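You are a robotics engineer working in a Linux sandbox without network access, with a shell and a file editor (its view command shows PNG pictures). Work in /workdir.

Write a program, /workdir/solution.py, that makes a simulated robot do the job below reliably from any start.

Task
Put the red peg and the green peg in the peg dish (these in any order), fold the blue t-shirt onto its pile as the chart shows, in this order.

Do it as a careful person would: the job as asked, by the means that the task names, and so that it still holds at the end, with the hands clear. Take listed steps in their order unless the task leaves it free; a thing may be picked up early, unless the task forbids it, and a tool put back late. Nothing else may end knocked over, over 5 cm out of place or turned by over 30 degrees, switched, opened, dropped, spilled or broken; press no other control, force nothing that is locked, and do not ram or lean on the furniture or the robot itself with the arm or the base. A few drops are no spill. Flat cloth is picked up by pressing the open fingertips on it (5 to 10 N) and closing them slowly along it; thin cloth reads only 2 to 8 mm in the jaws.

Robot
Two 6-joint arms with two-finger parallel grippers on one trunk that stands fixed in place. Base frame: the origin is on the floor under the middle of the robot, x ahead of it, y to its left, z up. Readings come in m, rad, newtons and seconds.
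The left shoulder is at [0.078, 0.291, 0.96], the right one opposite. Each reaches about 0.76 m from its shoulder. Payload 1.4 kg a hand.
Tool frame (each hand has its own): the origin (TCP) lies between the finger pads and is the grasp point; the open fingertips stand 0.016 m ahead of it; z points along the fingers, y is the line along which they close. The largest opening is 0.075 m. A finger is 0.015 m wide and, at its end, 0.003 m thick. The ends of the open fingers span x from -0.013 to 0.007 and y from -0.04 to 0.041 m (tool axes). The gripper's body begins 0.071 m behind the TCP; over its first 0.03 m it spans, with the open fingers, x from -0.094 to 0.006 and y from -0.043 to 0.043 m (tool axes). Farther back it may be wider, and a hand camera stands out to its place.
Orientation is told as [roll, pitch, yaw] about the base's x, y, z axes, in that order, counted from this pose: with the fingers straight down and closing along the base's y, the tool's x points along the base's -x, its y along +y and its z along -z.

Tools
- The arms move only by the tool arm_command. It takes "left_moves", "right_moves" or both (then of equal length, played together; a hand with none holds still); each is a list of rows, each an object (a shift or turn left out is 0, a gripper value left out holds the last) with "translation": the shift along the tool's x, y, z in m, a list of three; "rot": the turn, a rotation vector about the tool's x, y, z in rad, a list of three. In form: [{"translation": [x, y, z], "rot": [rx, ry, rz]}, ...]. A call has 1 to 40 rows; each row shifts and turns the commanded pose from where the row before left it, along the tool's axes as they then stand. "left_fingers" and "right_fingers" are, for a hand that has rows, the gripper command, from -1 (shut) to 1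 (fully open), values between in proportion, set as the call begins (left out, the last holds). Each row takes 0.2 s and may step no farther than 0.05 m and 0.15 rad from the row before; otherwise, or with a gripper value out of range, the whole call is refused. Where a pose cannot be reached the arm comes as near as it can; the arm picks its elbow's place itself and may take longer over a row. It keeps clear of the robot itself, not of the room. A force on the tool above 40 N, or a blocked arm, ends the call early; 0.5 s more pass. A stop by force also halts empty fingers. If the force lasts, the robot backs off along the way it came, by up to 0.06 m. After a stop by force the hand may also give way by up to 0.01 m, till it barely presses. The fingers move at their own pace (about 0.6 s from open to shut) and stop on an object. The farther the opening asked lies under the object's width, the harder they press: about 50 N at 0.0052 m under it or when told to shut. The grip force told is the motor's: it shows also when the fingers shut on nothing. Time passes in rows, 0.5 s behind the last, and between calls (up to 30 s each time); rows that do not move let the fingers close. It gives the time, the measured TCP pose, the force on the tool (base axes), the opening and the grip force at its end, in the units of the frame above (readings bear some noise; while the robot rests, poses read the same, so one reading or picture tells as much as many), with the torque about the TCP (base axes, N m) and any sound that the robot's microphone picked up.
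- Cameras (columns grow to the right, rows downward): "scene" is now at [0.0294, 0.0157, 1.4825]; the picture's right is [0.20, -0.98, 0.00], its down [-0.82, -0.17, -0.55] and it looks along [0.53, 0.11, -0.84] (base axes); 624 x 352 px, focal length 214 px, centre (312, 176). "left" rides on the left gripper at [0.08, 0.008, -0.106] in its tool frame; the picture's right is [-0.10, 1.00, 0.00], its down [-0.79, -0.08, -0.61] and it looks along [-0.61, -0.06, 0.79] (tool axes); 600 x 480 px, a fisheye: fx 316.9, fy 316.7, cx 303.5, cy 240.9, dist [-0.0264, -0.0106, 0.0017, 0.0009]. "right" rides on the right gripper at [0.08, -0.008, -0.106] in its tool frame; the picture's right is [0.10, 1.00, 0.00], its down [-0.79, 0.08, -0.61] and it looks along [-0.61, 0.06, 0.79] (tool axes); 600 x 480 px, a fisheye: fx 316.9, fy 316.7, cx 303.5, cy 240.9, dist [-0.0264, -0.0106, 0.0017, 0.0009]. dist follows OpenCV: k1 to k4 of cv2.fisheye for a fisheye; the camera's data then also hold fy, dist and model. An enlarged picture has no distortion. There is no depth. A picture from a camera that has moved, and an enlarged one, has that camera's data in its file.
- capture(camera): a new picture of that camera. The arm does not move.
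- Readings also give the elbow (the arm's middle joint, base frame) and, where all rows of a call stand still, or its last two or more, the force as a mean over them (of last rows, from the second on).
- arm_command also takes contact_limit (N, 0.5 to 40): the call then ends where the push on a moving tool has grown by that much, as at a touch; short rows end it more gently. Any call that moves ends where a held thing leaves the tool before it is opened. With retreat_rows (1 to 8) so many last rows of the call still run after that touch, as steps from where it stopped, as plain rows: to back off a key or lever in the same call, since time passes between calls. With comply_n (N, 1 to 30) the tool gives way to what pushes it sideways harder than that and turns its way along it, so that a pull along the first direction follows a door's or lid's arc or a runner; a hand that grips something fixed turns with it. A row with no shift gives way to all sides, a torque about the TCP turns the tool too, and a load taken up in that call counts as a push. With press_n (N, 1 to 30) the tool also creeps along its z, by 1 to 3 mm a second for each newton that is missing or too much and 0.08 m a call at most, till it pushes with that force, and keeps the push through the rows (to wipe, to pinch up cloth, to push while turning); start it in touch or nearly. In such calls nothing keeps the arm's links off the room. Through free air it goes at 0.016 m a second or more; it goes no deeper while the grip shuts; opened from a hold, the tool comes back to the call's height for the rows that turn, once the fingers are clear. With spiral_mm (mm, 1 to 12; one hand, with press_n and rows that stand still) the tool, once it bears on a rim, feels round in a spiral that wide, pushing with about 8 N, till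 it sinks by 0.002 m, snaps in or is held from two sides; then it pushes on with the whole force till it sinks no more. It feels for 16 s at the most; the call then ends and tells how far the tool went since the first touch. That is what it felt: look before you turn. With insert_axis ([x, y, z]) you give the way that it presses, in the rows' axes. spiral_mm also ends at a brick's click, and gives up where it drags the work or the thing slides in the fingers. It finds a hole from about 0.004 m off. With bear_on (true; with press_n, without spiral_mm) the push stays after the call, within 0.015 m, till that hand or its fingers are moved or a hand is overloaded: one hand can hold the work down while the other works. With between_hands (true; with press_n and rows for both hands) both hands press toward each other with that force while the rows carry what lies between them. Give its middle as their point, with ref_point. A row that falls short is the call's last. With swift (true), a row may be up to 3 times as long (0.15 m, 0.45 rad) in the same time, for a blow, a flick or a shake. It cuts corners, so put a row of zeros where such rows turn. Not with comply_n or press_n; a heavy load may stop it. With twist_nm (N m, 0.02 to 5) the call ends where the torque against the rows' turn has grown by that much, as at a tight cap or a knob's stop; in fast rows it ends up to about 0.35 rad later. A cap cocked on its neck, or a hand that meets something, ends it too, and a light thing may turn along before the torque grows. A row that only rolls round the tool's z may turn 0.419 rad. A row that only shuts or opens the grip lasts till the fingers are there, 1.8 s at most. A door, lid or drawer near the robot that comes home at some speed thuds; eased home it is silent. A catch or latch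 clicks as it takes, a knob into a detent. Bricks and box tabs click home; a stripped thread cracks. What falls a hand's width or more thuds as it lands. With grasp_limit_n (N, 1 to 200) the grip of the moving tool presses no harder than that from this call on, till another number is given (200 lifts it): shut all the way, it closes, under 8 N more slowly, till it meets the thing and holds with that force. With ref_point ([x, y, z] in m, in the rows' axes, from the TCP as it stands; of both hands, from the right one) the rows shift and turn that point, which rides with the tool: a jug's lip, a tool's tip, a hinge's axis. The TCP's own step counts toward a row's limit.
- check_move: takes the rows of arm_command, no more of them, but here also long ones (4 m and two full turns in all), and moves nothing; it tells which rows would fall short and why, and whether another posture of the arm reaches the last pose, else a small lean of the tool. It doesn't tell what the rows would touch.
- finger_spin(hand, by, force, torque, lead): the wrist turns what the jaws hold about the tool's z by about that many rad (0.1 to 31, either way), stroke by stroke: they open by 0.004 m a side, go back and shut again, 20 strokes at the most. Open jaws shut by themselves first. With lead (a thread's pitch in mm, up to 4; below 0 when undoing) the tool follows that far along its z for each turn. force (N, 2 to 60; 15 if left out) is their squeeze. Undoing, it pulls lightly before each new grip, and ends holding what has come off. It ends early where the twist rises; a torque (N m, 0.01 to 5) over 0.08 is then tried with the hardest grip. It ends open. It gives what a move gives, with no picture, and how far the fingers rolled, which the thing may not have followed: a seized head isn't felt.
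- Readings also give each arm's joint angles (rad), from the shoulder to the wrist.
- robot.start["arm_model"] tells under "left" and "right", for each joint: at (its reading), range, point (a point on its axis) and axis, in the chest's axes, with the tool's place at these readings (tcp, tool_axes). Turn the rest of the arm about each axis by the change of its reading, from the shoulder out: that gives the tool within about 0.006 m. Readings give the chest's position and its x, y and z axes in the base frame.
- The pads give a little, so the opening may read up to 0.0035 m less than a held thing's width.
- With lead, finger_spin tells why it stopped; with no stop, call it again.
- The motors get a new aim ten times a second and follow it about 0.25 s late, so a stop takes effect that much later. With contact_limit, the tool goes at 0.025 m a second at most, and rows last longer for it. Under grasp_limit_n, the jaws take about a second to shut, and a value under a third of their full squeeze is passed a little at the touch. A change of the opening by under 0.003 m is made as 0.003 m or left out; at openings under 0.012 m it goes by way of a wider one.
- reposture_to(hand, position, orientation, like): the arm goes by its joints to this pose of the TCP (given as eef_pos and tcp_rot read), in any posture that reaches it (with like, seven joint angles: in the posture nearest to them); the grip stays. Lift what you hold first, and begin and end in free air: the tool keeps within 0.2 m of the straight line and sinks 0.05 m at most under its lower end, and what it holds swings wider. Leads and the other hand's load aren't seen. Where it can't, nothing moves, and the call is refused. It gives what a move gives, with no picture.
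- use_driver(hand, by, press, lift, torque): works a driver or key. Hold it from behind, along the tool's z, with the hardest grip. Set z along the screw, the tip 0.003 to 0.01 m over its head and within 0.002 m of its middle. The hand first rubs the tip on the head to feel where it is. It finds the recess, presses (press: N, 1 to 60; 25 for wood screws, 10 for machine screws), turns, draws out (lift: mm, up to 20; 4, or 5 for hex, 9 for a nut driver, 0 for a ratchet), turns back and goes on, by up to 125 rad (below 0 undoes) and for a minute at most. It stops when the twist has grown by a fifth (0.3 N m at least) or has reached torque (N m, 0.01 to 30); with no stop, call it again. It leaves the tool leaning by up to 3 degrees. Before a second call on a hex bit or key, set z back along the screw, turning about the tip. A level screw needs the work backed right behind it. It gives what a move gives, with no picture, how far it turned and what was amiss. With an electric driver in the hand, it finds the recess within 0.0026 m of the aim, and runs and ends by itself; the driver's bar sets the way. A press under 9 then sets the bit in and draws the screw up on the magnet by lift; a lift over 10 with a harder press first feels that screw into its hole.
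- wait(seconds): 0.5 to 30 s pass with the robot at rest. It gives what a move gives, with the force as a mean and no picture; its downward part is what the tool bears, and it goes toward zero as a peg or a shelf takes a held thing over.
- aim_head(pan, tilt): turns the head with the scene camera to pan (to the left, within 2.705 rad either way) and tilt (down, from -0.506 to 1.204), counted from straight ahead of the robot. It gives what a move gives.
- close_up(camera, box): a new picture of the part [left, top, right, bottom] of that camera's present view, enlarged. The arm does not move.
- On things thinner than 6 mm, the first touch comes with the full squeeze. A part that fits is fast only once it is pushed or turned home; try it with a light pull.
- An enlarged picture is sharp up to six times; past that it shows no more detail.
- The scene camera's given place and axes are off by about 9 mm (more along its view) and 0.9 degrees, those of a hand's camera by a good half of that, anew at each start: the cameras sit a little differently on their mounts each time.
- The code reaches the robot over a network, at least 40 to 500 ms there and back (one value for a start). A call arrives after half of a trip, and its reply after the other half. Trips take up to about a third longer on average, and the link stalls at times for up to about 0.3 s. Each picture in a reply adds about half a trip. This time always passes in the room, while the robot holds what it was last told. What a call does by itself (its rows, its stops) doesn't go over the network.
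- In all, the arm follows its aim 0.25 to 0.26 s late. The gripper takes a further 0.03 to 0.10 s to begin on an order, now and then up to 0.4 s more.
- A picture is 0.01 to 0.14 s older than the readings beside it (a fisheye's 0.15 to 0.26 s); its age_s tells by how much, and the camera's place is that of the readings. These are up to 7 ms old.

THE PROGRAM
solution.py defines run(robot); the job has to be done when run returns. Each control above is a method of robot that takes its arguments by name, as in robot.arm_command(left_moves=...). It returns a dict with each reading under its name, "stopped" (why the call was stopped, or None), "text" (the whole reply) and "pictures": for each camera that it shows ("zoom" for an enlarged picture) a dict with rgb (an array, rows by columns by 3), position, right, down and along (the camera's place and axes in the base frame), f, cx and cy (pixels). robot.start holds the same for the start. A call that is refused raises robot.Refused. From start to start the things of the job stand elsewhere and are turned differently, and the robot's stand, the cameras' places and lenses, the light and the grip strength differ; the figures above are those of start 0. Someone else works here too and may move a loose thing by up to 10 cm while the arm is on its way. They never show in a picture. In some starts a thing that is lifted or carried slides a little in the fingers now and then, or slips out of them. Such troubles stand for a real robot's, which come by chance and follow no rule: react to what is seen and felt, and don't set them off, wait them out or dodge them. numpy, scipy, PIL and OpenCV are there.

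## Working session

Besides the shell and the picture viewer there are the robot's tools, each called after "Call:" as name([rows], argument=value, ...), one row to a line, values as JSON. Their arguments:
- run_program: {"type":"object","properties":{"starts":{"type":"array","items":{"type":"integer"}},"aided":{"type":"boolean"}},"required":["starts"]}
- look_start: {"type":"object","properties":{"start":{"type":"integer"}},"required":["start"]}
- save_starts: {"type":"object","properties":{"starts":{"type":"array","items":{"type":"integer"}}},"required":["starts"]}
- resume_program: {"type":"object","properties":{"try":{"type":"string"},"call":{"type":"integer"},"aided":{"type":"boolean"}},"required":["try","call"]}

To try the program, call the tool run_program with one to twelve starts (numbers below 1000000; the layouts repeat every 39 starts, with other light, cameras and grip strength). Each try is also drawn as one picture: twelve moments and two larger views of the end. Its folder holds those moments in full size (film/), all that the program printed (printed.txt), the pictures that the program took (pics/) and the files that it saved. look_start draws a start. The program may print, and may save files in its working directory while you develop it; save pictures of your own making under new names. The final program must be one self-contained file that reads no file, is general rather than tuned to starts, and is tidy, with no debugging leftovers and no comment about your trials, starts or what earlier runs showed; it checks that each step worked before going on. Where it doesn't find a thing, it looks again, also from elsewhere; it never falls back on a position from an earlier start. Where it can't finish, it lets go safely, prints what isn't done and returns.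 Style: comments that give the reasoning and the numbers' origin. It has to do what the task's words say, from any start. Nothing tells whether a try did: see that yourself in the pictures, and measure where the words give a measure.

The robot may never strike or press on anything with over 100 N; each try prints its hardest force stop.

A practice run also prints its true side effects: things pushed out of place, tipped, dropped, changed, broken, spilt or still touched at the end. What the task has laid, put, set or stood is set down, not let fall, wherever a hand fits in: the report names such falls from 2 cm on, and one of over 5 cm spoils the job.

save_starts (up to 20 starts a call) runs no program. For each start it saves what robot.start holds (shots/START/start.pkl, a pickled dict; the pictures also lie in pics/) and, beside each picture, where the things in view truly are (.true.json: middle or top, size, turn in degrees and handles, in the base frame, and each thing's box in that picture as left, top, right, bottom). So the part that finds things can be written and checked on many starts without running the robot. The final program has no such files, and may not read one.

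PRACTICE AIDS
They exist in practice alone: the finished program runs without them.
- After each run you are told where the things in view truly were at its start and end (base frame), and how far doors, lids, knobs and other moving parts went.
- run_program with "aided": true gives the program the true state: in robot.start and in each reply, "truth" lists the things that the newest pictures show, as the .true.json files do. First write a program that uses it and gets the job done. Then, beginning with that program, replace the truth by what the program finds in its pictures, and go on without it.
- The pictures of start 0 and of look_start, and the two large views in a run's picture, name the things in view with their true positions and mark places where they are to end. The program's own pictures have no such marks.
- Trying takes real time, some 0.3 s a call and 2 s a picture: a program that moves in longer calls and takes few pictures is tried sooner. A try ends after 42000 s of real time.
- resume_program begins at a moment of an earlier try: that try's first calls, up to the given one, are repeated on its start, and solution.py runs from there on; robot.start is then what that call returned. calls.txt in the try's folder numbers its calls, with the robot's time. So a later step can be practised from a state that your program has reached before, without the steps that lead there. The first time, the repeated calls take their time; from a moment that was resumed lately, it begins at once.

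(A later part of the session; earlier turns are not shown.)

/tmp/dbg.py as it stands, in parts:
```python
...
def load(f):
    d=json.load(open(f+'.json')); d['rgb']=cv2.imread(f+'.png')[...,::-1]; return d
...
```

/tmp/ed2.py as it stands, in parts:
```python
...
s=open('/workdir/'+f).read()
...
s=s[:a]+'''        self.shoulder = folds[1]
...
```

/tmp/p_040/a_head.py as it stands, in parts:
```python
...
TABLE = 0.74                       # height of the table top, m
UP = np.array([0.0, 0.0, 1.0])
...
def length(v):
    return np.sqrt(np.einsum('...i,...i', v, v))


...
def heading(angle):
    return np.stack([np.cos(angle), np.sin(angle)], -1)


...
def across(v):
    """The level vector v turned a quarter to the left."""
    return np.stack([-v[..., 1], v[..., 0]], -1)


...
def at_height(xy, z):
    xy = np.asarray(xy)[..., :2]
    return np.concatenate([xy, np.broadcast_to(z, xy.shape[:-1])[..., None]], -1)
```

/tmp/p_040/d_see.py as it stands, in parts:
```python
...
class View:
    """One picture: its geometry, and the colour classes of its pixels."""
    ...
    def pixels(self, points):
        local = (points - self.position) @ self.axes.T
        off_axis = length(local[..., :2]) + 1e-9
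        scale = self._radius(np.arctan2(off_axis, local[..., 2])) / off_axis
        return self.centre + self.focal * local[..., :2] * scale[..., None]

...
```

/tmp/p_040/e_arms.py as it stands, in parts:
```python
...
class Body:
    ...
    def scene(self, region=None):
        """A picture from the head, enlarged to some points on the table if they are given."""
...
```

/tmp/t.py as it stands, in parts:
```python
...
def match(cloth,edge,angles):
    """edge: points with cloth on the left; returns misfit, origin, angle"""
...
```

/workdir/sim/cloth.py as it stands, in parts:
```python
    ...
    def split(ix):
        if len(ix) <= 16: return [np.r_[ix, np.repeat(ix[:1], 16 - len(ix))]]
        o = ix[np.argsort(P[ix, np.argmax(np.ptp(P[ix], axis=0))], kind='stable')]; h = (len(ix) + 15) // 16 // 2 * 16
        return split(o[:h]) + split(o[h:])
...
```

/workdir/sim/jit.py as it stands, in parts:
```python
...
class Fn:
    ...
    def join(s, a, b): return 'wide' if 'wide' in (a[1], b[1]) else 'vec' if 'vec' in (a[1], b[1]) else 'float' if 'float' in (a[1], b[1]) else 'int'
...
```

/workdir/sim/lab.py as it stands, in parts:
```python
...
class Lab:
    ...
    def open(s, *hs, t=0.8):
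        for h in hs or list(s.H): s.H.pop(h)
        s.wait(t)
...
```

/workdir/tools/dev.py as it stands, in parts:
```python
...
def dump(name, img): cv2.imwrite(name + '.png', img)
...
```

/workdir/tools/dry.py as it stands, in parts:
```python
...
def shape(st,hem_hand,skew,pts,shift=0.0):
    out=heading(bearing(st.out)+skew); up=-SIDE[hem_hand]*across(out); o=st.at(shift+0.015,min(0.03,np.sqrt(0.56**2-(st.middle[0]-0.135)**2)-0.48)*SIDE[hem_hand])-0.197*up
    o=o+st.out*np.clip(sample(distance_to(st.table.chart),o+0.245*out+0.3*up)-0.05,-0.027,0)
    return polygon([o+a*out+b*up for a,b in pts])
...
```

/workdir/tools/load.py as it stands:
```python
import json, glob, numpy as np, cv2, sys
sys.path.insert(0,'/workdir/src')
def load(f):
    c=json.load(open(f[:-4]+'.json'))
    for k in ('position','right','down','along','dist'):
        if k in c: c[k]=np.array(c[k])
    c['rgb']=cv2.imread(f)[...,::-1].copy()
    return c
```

```bash
cd /workdir; cat > tools/hangs.py <<'EOF'
# every hang with what the hands truly hold
import sys,re,glob; sys.path.insert(0,'/workdir/tools')
from turns import *
import pickle
def stage_of(d):
    m=re.search(r'# stage \[(.*?)\] (\S+)',open(d+'/log.txt').read()); o=heading(float(m.group(2)))
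    return types.SimpleNamespace(out=o,along=across(o),middle=np.array(m.group(1).split(),float))
rows=[]
for d in sys.argv[1:]:
    L=open(d+'/log.txt').read().split('\n'); t=0; pics=sorted(glob.glob(d+'/pics/*scene.png')); k=-1
    n0=sum('capture camera=scene' in l for l in L)
    off=len(pics)-n0
    for i,l in enumerate(L):
        m=re.match(r' *\d+ t=([\d.]+)',l)
        if m: t=float(m.group(1))
        if 'capture camera=scene' in l: k+=1
        if l.startswith('   # ROUND') and 'neighbour' not in l:
            tr=L[i-1]; m=re.search(r"own_corners': (\[\[.*?\]\]).*tips \[(.*?)\] \[(.*?)\]",tr)
            if not m: continue
            C=np.array(eval(m.group(1))); tips=np.array([m.group(j).split() for j in (2,3)],float)
            st=stage_of(d); view=View(load(pics[k+off]))
            line = np.linspace(tips[0] + at_height(0.06 * st.along, 0.0), tips[1] - at_height(0.06 * st.along, 0.0), 100)
            drops = np.arange(0.03, tips[0, 2] - TABLE + 0.03, 0.004); pixels = view.pixels(line - drops[:, None, None] * UP)
            columns, r = np.moveaxis(np.clip(pixels, 0, np.array(view.blue.shape[::-1]) - 1).astype(int), -1, 0)
            B=view.blue[r,columns]; lab=cv2.connectedComponents(cv2.dilate((B|view.sun[r,columns]).astype(np.uint8),np.ones((3,3))))[1]; B=B&(lab==np.bincount(lab[B]).argmax())
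            low=np.max(B*drops[:,None],0)
            D=length(C[None]-tips[:,None]); lab=''.join(('Hh'+'Cc')[j] if D[h,j]<0.075 else '?' for h,j in enumerate(D.argmin(1)))
            deepest='HhCc'[np.argmin(C[:,2])]
            rows.append(dict(d=d[-3:],t=t,lab=lab,dist=D.min(1),low=low,spread=length(tips[0]-tips[1]),old=l.split()[2],newer=int(l.split()[4]),deep=deepest,C=C,tips=tips))
pickle.dump(rows,open('/tmp/hangs.pkl','wb'))
def kind(r):
    a=r['lab']; s=''.join(sorted(a))
    return {'Hh':'END','Cc':'CUFFS','CH':'SAME','ch':'SAME','Ch':'DIAG','Hc':'DIAG'}.get(s,'H?' if 'H' in s.upper() else 'C?' if 'C' in s.upper() else '??')
if __name__=='__main__':
  for r in sorted(rows,key=lambda r:(kind(r),r['spread'])):
    p=np.percentile(r['low'],[35,50,62,85,98]); print(f"{kind(r):5s} {r['d']}:{r['t']:3.0f} {r['lab']} n{r['newer']} {r['old'][:4]} sp{r['spread']*100:3.0f} p",(p*100).round().astype(int),'at',int(np.argsort(r['low'])[-8:].mean()),r['deep'],(r['dist']*100).round().astype(int))
EOF
python tools/hangs.py keep/040_start* keep/039_start{79,80,81,84,85,90,94,96,105,112} 2>&1 | cut -c1-90
```

```text
??    130:455 ?? n0 diag sp 21 p [17 19 20 22 23] at 11 h [14 10]
??    149:502 ?? n1 diag sp 22 p [14 16 17 21 24] at 3 c [19 17]
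??    117:271 ?? n0 side sp 28 p [27 28 32 35 38] at 21 c [15  8]
??    117:119 ?? n1 side sp 29 p [20 23 24 31 34] at 78 H [22 15]
??    130:394 ?? n1 diag sp 30 p [ 0  6  8 12 15] at 50 h [18  8]
??    117:165 ?? n0 diag sp 34 p [15 17 20 28 31] at 47 C [15  8]
??    112:255 ?? n1 diag sp 44 p [12 17 20 26 29] at 35 C [10 14]
??    t84:408 ?? n1 diag sp 45 p [ 6 10 14 18 21] at 48 c [ 9 10]
C?    127:249 C? n0 end sp 25 p [38 39 39 41 41] at 60 H [ 6 16]
C?    t96:414 ?C n1 end sp 25 p [18 39 40 42 43] at 34 H [12  7]
C?    t85:278 ?c n1 end sp 26 p [27 30 30 35 37] at 43 h [18  5]
C?    149:525 c? n0 end sp 26 p [18 34 37 43 45] at 56 h [ 2 16]
C?    138:295 C? n0 diag sp 27 p [10 14 21 34 39] at 12 h [ 2 20]
C?    t94:397 c? n1 end sp 27 p [13 33 38 39 43] at 41 h [ 5 10]
C?    138:132 ?c n1 end sp 30 p [32 35 36 38 45] at 29 h [10  1]
C?    123:252 c? n0 end sp 30 p [34 35 36 36 39] at 83 h [ 3 13]
C?    t85:303 ?c n0 side sp 30 p [21 27 29 34 35] at 46 C [9 7]
C?    112:279 C? n0 end sp 31 p [35 38 39 40 46] at 71 H [ 4 14]
C?    117:186 ?C n1 end sp 31 p [ 2 31 38 40 46] at 45 H [12  2]
C?    t80:336 c? n0 side sp 32 p [12 25 30 39 44] at 70 C [2 8]
C?    t84:431 c? n0 side sp 33 p [34 37 37 37 38] at 58 h [ 2 11]
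C?    117:373 C? n0 side sp 38 p [15 26 29 31 33] at 41 h [ 2 12]
C?    117:307 c? n1 diag sp 38 p [20 22 26 32 34] at 47 C [ 7 11]
C?    117:329 C? n0 side sp 40 p [19 25 33 37 38] at 63 c [3 9]
C?    134:146 ?c n1 side sp 42 p [18 26 30 36 39] at 28 C [9 5]
CUFFS 122:256 Cc n1 side sp 37 p [11 36 36 37 37] at 32 H [7 2]
CUFFS 117:229 cC n1 side sp 39 p [18 35 35 37 38] at 29 H [5 2]
CUFFS 131: 89 cC n1 side sp 40 p [15 28 29 30 32] at 24 H [2 1]
CUFFS 134:108 Cc n0 side sp 43 p [ 9 27 27 30 32] at 68 H [1 3]
CUFFS t80: 90 Cc n0 diag sp 44 p [ 7 10 12 19 22] at 54 H [3 1]
CUFFS 149:221 Cc n0 diag sp 44 p [ 6 11 14 19 22] at 50 H [1 1]
CUFFS 126:254 cC n1 side sp 44 p [ 6 24 26 27 29] at 62 h [3 2]
CUFFS 105: 91 Cc n0 side sp 45 p [ 3 27 27 28 29] at 37 h [2 1]
CUFFS 120:102 Cc n0 side sp 45 p [ 7 33 33 33 34] at 44 h [1 3]
CUFFS 134:185 Cc n1 side sp 45 p [ 4 29 30 31 32] at 51 h [1 3]
CUFFS t80:374 cC n0 diag sp 46 p [ 5 22 29 31 32] at 39 H [3 1]
CUFFS t94:102 Cc n0 side sp 46 p [ 4 29 30 31 31] at 35 h [2 2]
CUFFS t90:117 Cc n0 side sp 46 p [ 0 28 28 29 29] at 75 h [2 2]
CUFFS t80:234 Cc n0 diag sp 46 p [ 0 21 30 31 33] at 31 h [3 2]
CUFFS 149:284 Cc n0 side sp 48 p [ 4 25 31 31 31] at 47 H [3 1]
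DIAG  138:323 Ch n1 diag sp 27 p [ 6 11 16 29 33] at 7 c [4 5]
DIAG  118:238 hC n1 diag sp 29 p [ 9 16 21 37 42] at 86 c [1 1]
DIAG  138:152 Hc n0 end sp 32 p [24 31 37 41 44] at 54 C [5 3]
DIAG  t79:229 cH n0 side sp 32 p [27 28 31 39 41] at 43 C [2 2]
DIAG  t80:257 Ch n1 side sp 32 p [24 25 27 41 49] at 47 c [3 3]
DIAG  123:279 cH n1 side sp 33 p [22 32 33 40 42] at 37 C [3 2]
DIAG  t84:189 hC n1 side sp 35 p [20 25 27 28 29] at 41 c [2 6]
DIAG  112:303 Ch n1 side sp 36 p [21 21 30 38 41] at 49 c [4 7]
DIAG  126:213 hC n1 side sp 36 p [12 25 28 34 39] at 40 c [2 1]
DIAG  127:270 Ch n1 side sp 37 p [19 27 28 32 34] at 39 c [7 4]
DIAG  123:387 cH n1 diag sp 38 p [ 8 11 13 17 18] at 28 C [2 7]
END   118:134 hH n0 end sp 22 p [35 40 41 43 46] at 79 C [1 2]
END   126:133 hH n0 end sp 26 p [28 32 35 37 40] at 64 C [5 2]
END   127:115 hH n0 end sp 26 p [40 41 41 43 46] at 69 c [3 1]
END   112:125 hH n0 end sp 26 p [39 39 41 41 43] at 49 C [2 3]
END   126:276 Hh n1 end sp 27 p [41 42 43 43 43] at 71 C [2 1]
END   t84:168 hH n0 end sp 27 p [29 37 37 39 41] at 49 C [2 1]
END   123:136 hH n0 end sp 27 p [38 39 39 40 41] at 41 C [1 3]
END   t81:130 hH n0 end sp 28 p [27 38 39 41 43] at 59 C [2 1]
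END   t94:127 hH n1 end sp 28 p [41 43 43 44 45] at 72 C [2 3]
END   120:134 hH n1 end sp 28 p [40 40 41 41 43] at 58 c [3 3]
END   t84:456 Hh n1 end sp 29 p [42 43 44 46 46] at 61 c [2 3]
END   122:284 hH n1 end sp 29 p [39 40 40 41 43] at 35 C [1 2]
END   134:418 hH n0 side sp 29 p [14 21 26 39 42] at 15 C [1 3]
END   t90:144 hH n1 end sp 29 p [39 40 40 41 43] at 34 c [4 3]
END   131:122 Hh n1 end sp 30 p [38 38 39 40 41] at 51 c [2 5]
END   105:217 hH n0 end sp 30 p [40 41 42 43 44] at 49 C [3 1]
END   134:218 hH n1 end sp 30 p [40 41 41 42 42] at 52 c [3 2]
END   105:112 hH n1 end sp 30 p [39 40 41 41 41] at 35 c [5 3]
END   149:309 hH n1 end sp 30 p [42 43 43 43 44] at 55 c [1 2]
H?    149:472 ?h n0 diag sp 20 p [15 15 17 29 34] at 4 C [20  1]
H?    118:269 ?H n0 side sp 23 p [18 20 21 31 33] at 85 h [21  1]
H?    117:250 ?h n1 end sp 26 p [35 35 36 37 37] at 35 c [8 6]
H?    126:154 h? n1 side sp 31 p [17 26 28 34 37] at 54 c [5 8]
H?    138:343 ?h n0 side sp 32 p [16 23 25 27 29] at 70 C [10  3]
H?    130:208 H? n1 side sp 33 p [28 29 30 33 35] at 84 C [ 5 15]
H?    123:157 h? n1 side sp 34 p [26 29 30 34 36] at 49 c [ 1 10]
H?    105:357 h? n1 side sp 35 p [18 27 28 32 36] at 68 c [ 3 11]
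H?    120:394 ?H n0 side sp 35 p [14 26 28 29 34] at 25 C [15  3]
H?    130:106 ?h n1 diag sp 35 p [ 9 10 11 18 21] at 32 c [13  3]
H?    127:357 ?H n0 side sp 35 p [23 27 28 31 35] at 23 C [10  2]
H?    t90:166 ?H n0 side sp 36 p [29 30 31 35 40] at 19 C [8 4]
H?    t94:419 h? n0 side sp 36 p [29 30 30 34 37] at 79 c [ 2 10]
H?    134:241 ?H n0 side sp 36 p [28 31 33 37 41] at 19 C [9 1]
H?    149:330 ?H n0 side sp 36 p [29 29 29 35 39] at 16 C [10  2]
H?    138:236 H? n1 side sp 37 p [18 21 24 34 40] at 72 C [ 3 11]
H?    t81:151 h? n1 side sp 37 p [27 30 31 32 35] at 74 c [ 2 11]
H?    t84:330 h? n1 side sp 37 p [13 26 28 35 38] at 69 c [1 9]
H?    120:322 ?H n0 side sp 37 p [20 27 29 32 35] at 19 C [15  2]
H?    122:124 ?h n0 side sp 37 p [25 27 27 33 36] at 20 c [12  5]
H?    123:227 h? n1 diag sp 37 p [ 5 12 15 29 34] at 61 c [ 4 12]
H?    t80:136 ?H n0 side sp 37 p [27 27 28 32 36] at 30 C [15  3]
H?    126:296 ?h n0 side sp 37 p [22 27 27 28 33] at 23 c [14  1]
H?    127:228 H? n1 diag sp 37 p [10 15 20 36 41] at 76 C [ 2 15]
H?    122:307 ?H n0 side sp 37 p [28 28 28 34 38] at 20 C [11  2]
H?    t84:146 ?H n1 diag sp 37 p [14 16 18 21 25] at 60 h [18  3]
H?    105:132 ?H n0 side sp 37 p [28 29 30 34 38] at 17 C [9 2]
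H?    118:159 h? n1 side sp 37 p [15 26 28 32 35] at 68 c [ 2 11]
H?    120:157 ?H n0 side sp 37 p [27 30 31 33 37] at 21 C [11  3]
H?    t79:333 ?H n0 side sp 38 p [27 27 27 31 33] at 20 C [13  2]
H?    126:100 ?H n1 diag sp 38 p [11 13 15 21 26] at 60 h [16  2]
H?    t96:391 ?H n0 diag sp 38 p [ 6 11 16 26 39] at 18 C [12  1]
H?    127:415 ?H n0 side sp 38 p [29 30 31 34 37] at 14 C [14  3]
H?    131:143 ?h n0 side sp 38 p [21 25 27 29 32] at 75 H [20  4]
H?    t96:146 ?h n0 side sp 38 p [27 28 30 35 39] at 21 c [10  4]
H?    122:407 ?h n0 side sp 38 p [28 29 29 31 35] at 22 c [10  1]
H?    105:237 h? n1 side sp 38 p [26 29 29 31 33] at 54 c [ 4 13]
H?    t79:141 ?H n1 diag sp 38 p [12 14 16 17 19] at 39 c [15  4]
H?    138:110 ?h n0 diag sp 39 p [10 19 26 36 39] at 24 c [12  3]
H?    t90:318 ?H n0 side sp 39 p [26 27 28 32 34] at 19 C [14  3]
H?    130:434 h? n1 diag sp 39 p [11 17 18 23 27] at 34 H [ 3 10]
H?    t94:149 ?H n0 side sp 39 p [22 24 26 29 32] at 38 C [17  3]
H?    t85:252 ?h n0 diag sp 39 p [13 22 24 27 28] at 55 c [16  1]
H?    123:111 ?H n1 diag sp 39 p [ 9 14 16 20 23] at 60 h [17  3]
H?    118:111 ?H n1 diag sp 39 p [11 14 15 20 23] at 66 h [15  3]
H?    112:149 h? n1 side sp 39 p [22 25 28 32 33] at 42 c [ 2 13]
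H?    127:135 h? n1 side sp 40 p [21 25 27 31 35] at 22 c [ 3 21]
H?    t96:259 ?H n0 side sp 40 p [27 28 28 33 37] at 21 C [12  3]
H?    t90:405 ?h n0 side sp 40 p [28 29 29 34 37] at 22 c [11  3]
H?    118:341 ?h n0 side sp 40 p [22 24 24 26 30] at 21 c [17  3]
H?    112:101 ?H n1 diag sp 41 p [ 8 14 15 19 23] at 62 h [14  3]
H?    117: 99 ?h n0 diag sp 42 p [16 17 17 21 22] at 27 c [17  6]
H?    127: 89 ?H n1 diag sp 43 p [13 15 17 22 27] at 57 h [14  3]
H?    t81:108 ?H n1 diag sp 44 p [15 18 19 21 22] at 34 h [21  2]
H?    t79:268 ?H n1 diag sp 45 p [ 8 13 14 16 18] at 45 c [20  3]
H?    t85:111 ?h n1 diag sp 45 p [ 6  8  9 15 19] at 31 c [22  4]
H?    149:450 ?h n1 diag sp 45 p [ 9 11 13 17 21] at 40 C [14  1]
H?    138:274 h? n1 diag sp 45 p [15 18 20 23 24] at 39 H [ 4 20]
H?    t85:179 ?h n0 diag sp 45 p [ 9 13 15 19 20] at 60 H [17  1]
H?    t79:204 ?H n1 diag sp 46 p [ 6 13 17 21 24] at 52 c [11  2]
H?    134:396 ?H n1 diag sp 46 p [11 17 19 24 28] at 55 c [8 5]
H?    105:198 ?H n1 diag sp 48 p [ 9 15 17 23 27] at 59 h [14  2]
SAME  149:244 CH n1 side sp 33 p [23 32 35 38 38] at 58 c [1 2]
SAME  123:348 CH n0 diag sp 38 p [ 6  9 10 15 16] at 12 c [4 3]
SAME  130:128 ch n0 side sp 40 p [15 27 32 36 38] at 70 C [2 5]
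SAME  134:459 CH n1 diag sp 41 p [10 14 17 21 23] at 51 c [7 5]
SAME  138: 91 ch n1 diag sp 42 p [10 16 25 29 31] at 61 C [3 3]
SAME  123:199 hc n0 diag sp 42 p [ 7 13 19 24 25] at 41 C [4 3]
SAME  123:319 CH n1 diag sp 43 p [ 8 14 20 26 29] at 57 c [4 3]
SAME  105:338 hc n0 diag sp 43 p [11 20 25 28 29] at 31 C [3 2]
SAME  t94:376 ch n0 diag sp 43 p [ 7 14 19 26 27] at 60 C [6 1]
SAME  122:102 ch n1 diag sp 44 p [ 8 19 20 26 28] at 62 C [4 5]
SAME  122:232 CH n0 diag sp 44 p [ 8 12 16 23 25] at 52 c [7 5]
SAME  t84:308 hc n0 diag sp 45 p [ 9 15 23 29 31] at 32 C [1 3]
SAME  105:460 HC n1 diag sp 45 p [ 8 12 14 19 23] at 42 c [6 5]
SAME  130:173 HC n0 diag sp 45 p [ 8 13 19 21 22] at 29 c [4 2]
SAME  120:360 CH n1 diag sp 45 p [ 6 18 22 27 28] at 69 c [3 3]
SAME  t96:126 ch n1 diag sp 45 p [ 7 21 24 25 25] at 56 C [2 3]
SAME  t80:314 CH n1 diag sp 45 p [ 7 19 24 25 25] at 69 c [2 6]
SAME  126:190 hc n0 diag sp 45 p [ 8 13 20 25 26] at 37 C [2 4]
SAME  118:215 hc n0 diag sp 46 p [10 13 20 25 26] at 44 C [0 6]
SAME  120:287 CH n1 diag sp 46 p [10 20 27 31 33] at 66 c [1 2]
SAME  138:206 HC n0 diag sp 46 p [ 8 15 22 28 30] at 40 c [3 4]
SAME  127:200 HC n0 diag sp 47 p [13 17 23 29 30] at 42 c [3 5]
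SAME  127:328 CH n1 diag sp 47 p [12 23 27 33 34] at 64 c [1 4]
SAME  122:383 ch n1 diag sp 47 p [ 9 19 25 30 32] at 60 C [2 1]
SAME  120:434 CH n1 diag sp 47 p [ 7 19 23 28 30] at 64 c [1 3]
SAME  t96:239 CH n1 diag sp 48 p [ 8 21 27 29 30] at 60 c [2 3]
SAME  117:416 CH n0 diag sp 48 p [ 9 17 25 30 33] at 67 c [3 1]
SAME  t96:372 CH n1 diag sp 49 p [ 8 15 21 26 27] at 60 c [5 1]
SAME  t85:227 ch n1 diag sp 49 p [ 7 17 21 25 26] at 63 C [2 2]
SAME  t90:382 ch n1 diag sp 50 p [ 8 15 19 25 27] at 60 C [6 2]
SAME  t80:115 CH n1 diag sp 50 p [ 8 18 25 31 32] at 69 c [3 3]
SAME  t90:295 CH n1 diag sp 50 p [10 16 20 24 25] at 68 c [3 3]
SAME  118:316 ch n1 diag sp 50 p [ 5 12 20 23 26] at 63 C [2 3]
SAME  t79:310 CH n1 diag sp 50 p [ 6 12 19 25 26] at 63 c [3 3]
SAME  127:391 CH n1 diag sp 50 p [10 21 28 32 33] at 61 c [2 3]
```

```bash
cd /workdir; ls; wc -l p/*.py; cat e.py; cat build.sh
```

```text
build.sh
e.py
e1.py
e2.py
e3.py
e4.py
e5.py
emu.sh
keep
log.txt
old
p
pics
rep.sh
runs
shots
sim
solution.py
src
start0
tools
view
    61 p/a_head.py
   101 p/b_kin.py
   197 p/c_plan.py
   230 p/d_see.py
   201 p/e_arms.py
   170 p/f_pegs.py
   217 p/f_push.py
   178 p/g_cloth.py
   363 p/h_spread.py
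   195 p/i_fold.py
    24 p/j_run.py
  1937 total
END = 1798573378; PEEK, CAP = False, (END - _T0) / 60 - 15
import types
def zoom(body, pile, tag):
    body.park(); body.scene(pile.middle + 0.17 * heading(np.arange(8) * np.pi / 4)); tell(body, tag); slabs(body)
_pegs = put_pegs
def put_pegs(body, table):
    try: _pegs(body, table)
    except Trouble as e: note('PEGS FAILED', e); body.park()
_far = fold_far_side
def fold_far_side(*a):
    globals().update(CAP=(END - _T0) / 60); return _far(*a)
_put = put_on_pile
def put_on_pile(body, stage):
    globals().update(PEEK=True); _put(body, stage); side_look(body, stage.pile); globals().update(PEEK=False)
_restore = Stage.restore
def restore(s):
    _restore(s); on_pile(s.body, s.pile); note('TRUTH', true(s.body))
Stage.restore = restore
def side_look(body, pile):
    """hand-camera views of the pile from low angles"""
    goals = {}
    for hand in BOTH:
        tip = at_height(pile.middle + [-0.1, 0.17 * SIDE[hand]], PILE_TOP + 0.09)
        q = inverse(hand, tip, tool_axes(-0.9 * SIDE[hand], 1.0))
        if np.all(q > JOINT_MIN) and np.all(q < JOINT_MAX): goals[hand] = q
    with contextlib.suppress(Trouble):
        body.transit(goals, opening=FULL_OPENING); peek(body, goals)
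    body.park()
def main(robot):
    emu = "EMU" in globals(); flat = _os.environ.get('FLAT')
    if not flat and robot.start.get('t', 9) is not None and robot.start.get('t', 9) < 1: return _run(robot)
    if emu:
        for k, p in enumerate(EMU.pegs): p[0][:2] = np.array(EMU.L['dish'][:2]) + [0, 0.04 * k - 0.02]
    body = resumed(robot); table = Table(body); stage = Stage(body, table)
    if emu and flat:
        globals().update(TOLERANCE=0.06)
        stage.clear(); EMU.cl.place(stage.at(0.01), bearing(int(flat) * stage.along), False); EMU.cl.settle(0.2)
        fold_shirt(body, stage)
    else:
        globals().update(PEEK=True, CAP=60)
        if area(stage.shirt()) > 0.06:
            turn_round(body, stage, fold_hem_up(body, stage, types.SimpleNamespace(hem_hand=1, up=np.array([0.05, 1.0]))))
        else: turn_round(body, stage, -stage.out)
        put_on_pile(body, stage)
    note('TRUTH', true(body)); side_look(body, stage.pile); note('ALL DONE')
#!/bin/bash
# development build: parts + dev aids + experiment
cd /workdir; cat p/[a-y]_*.py tools/dev.py ${1:-e.py} > solution.py
```

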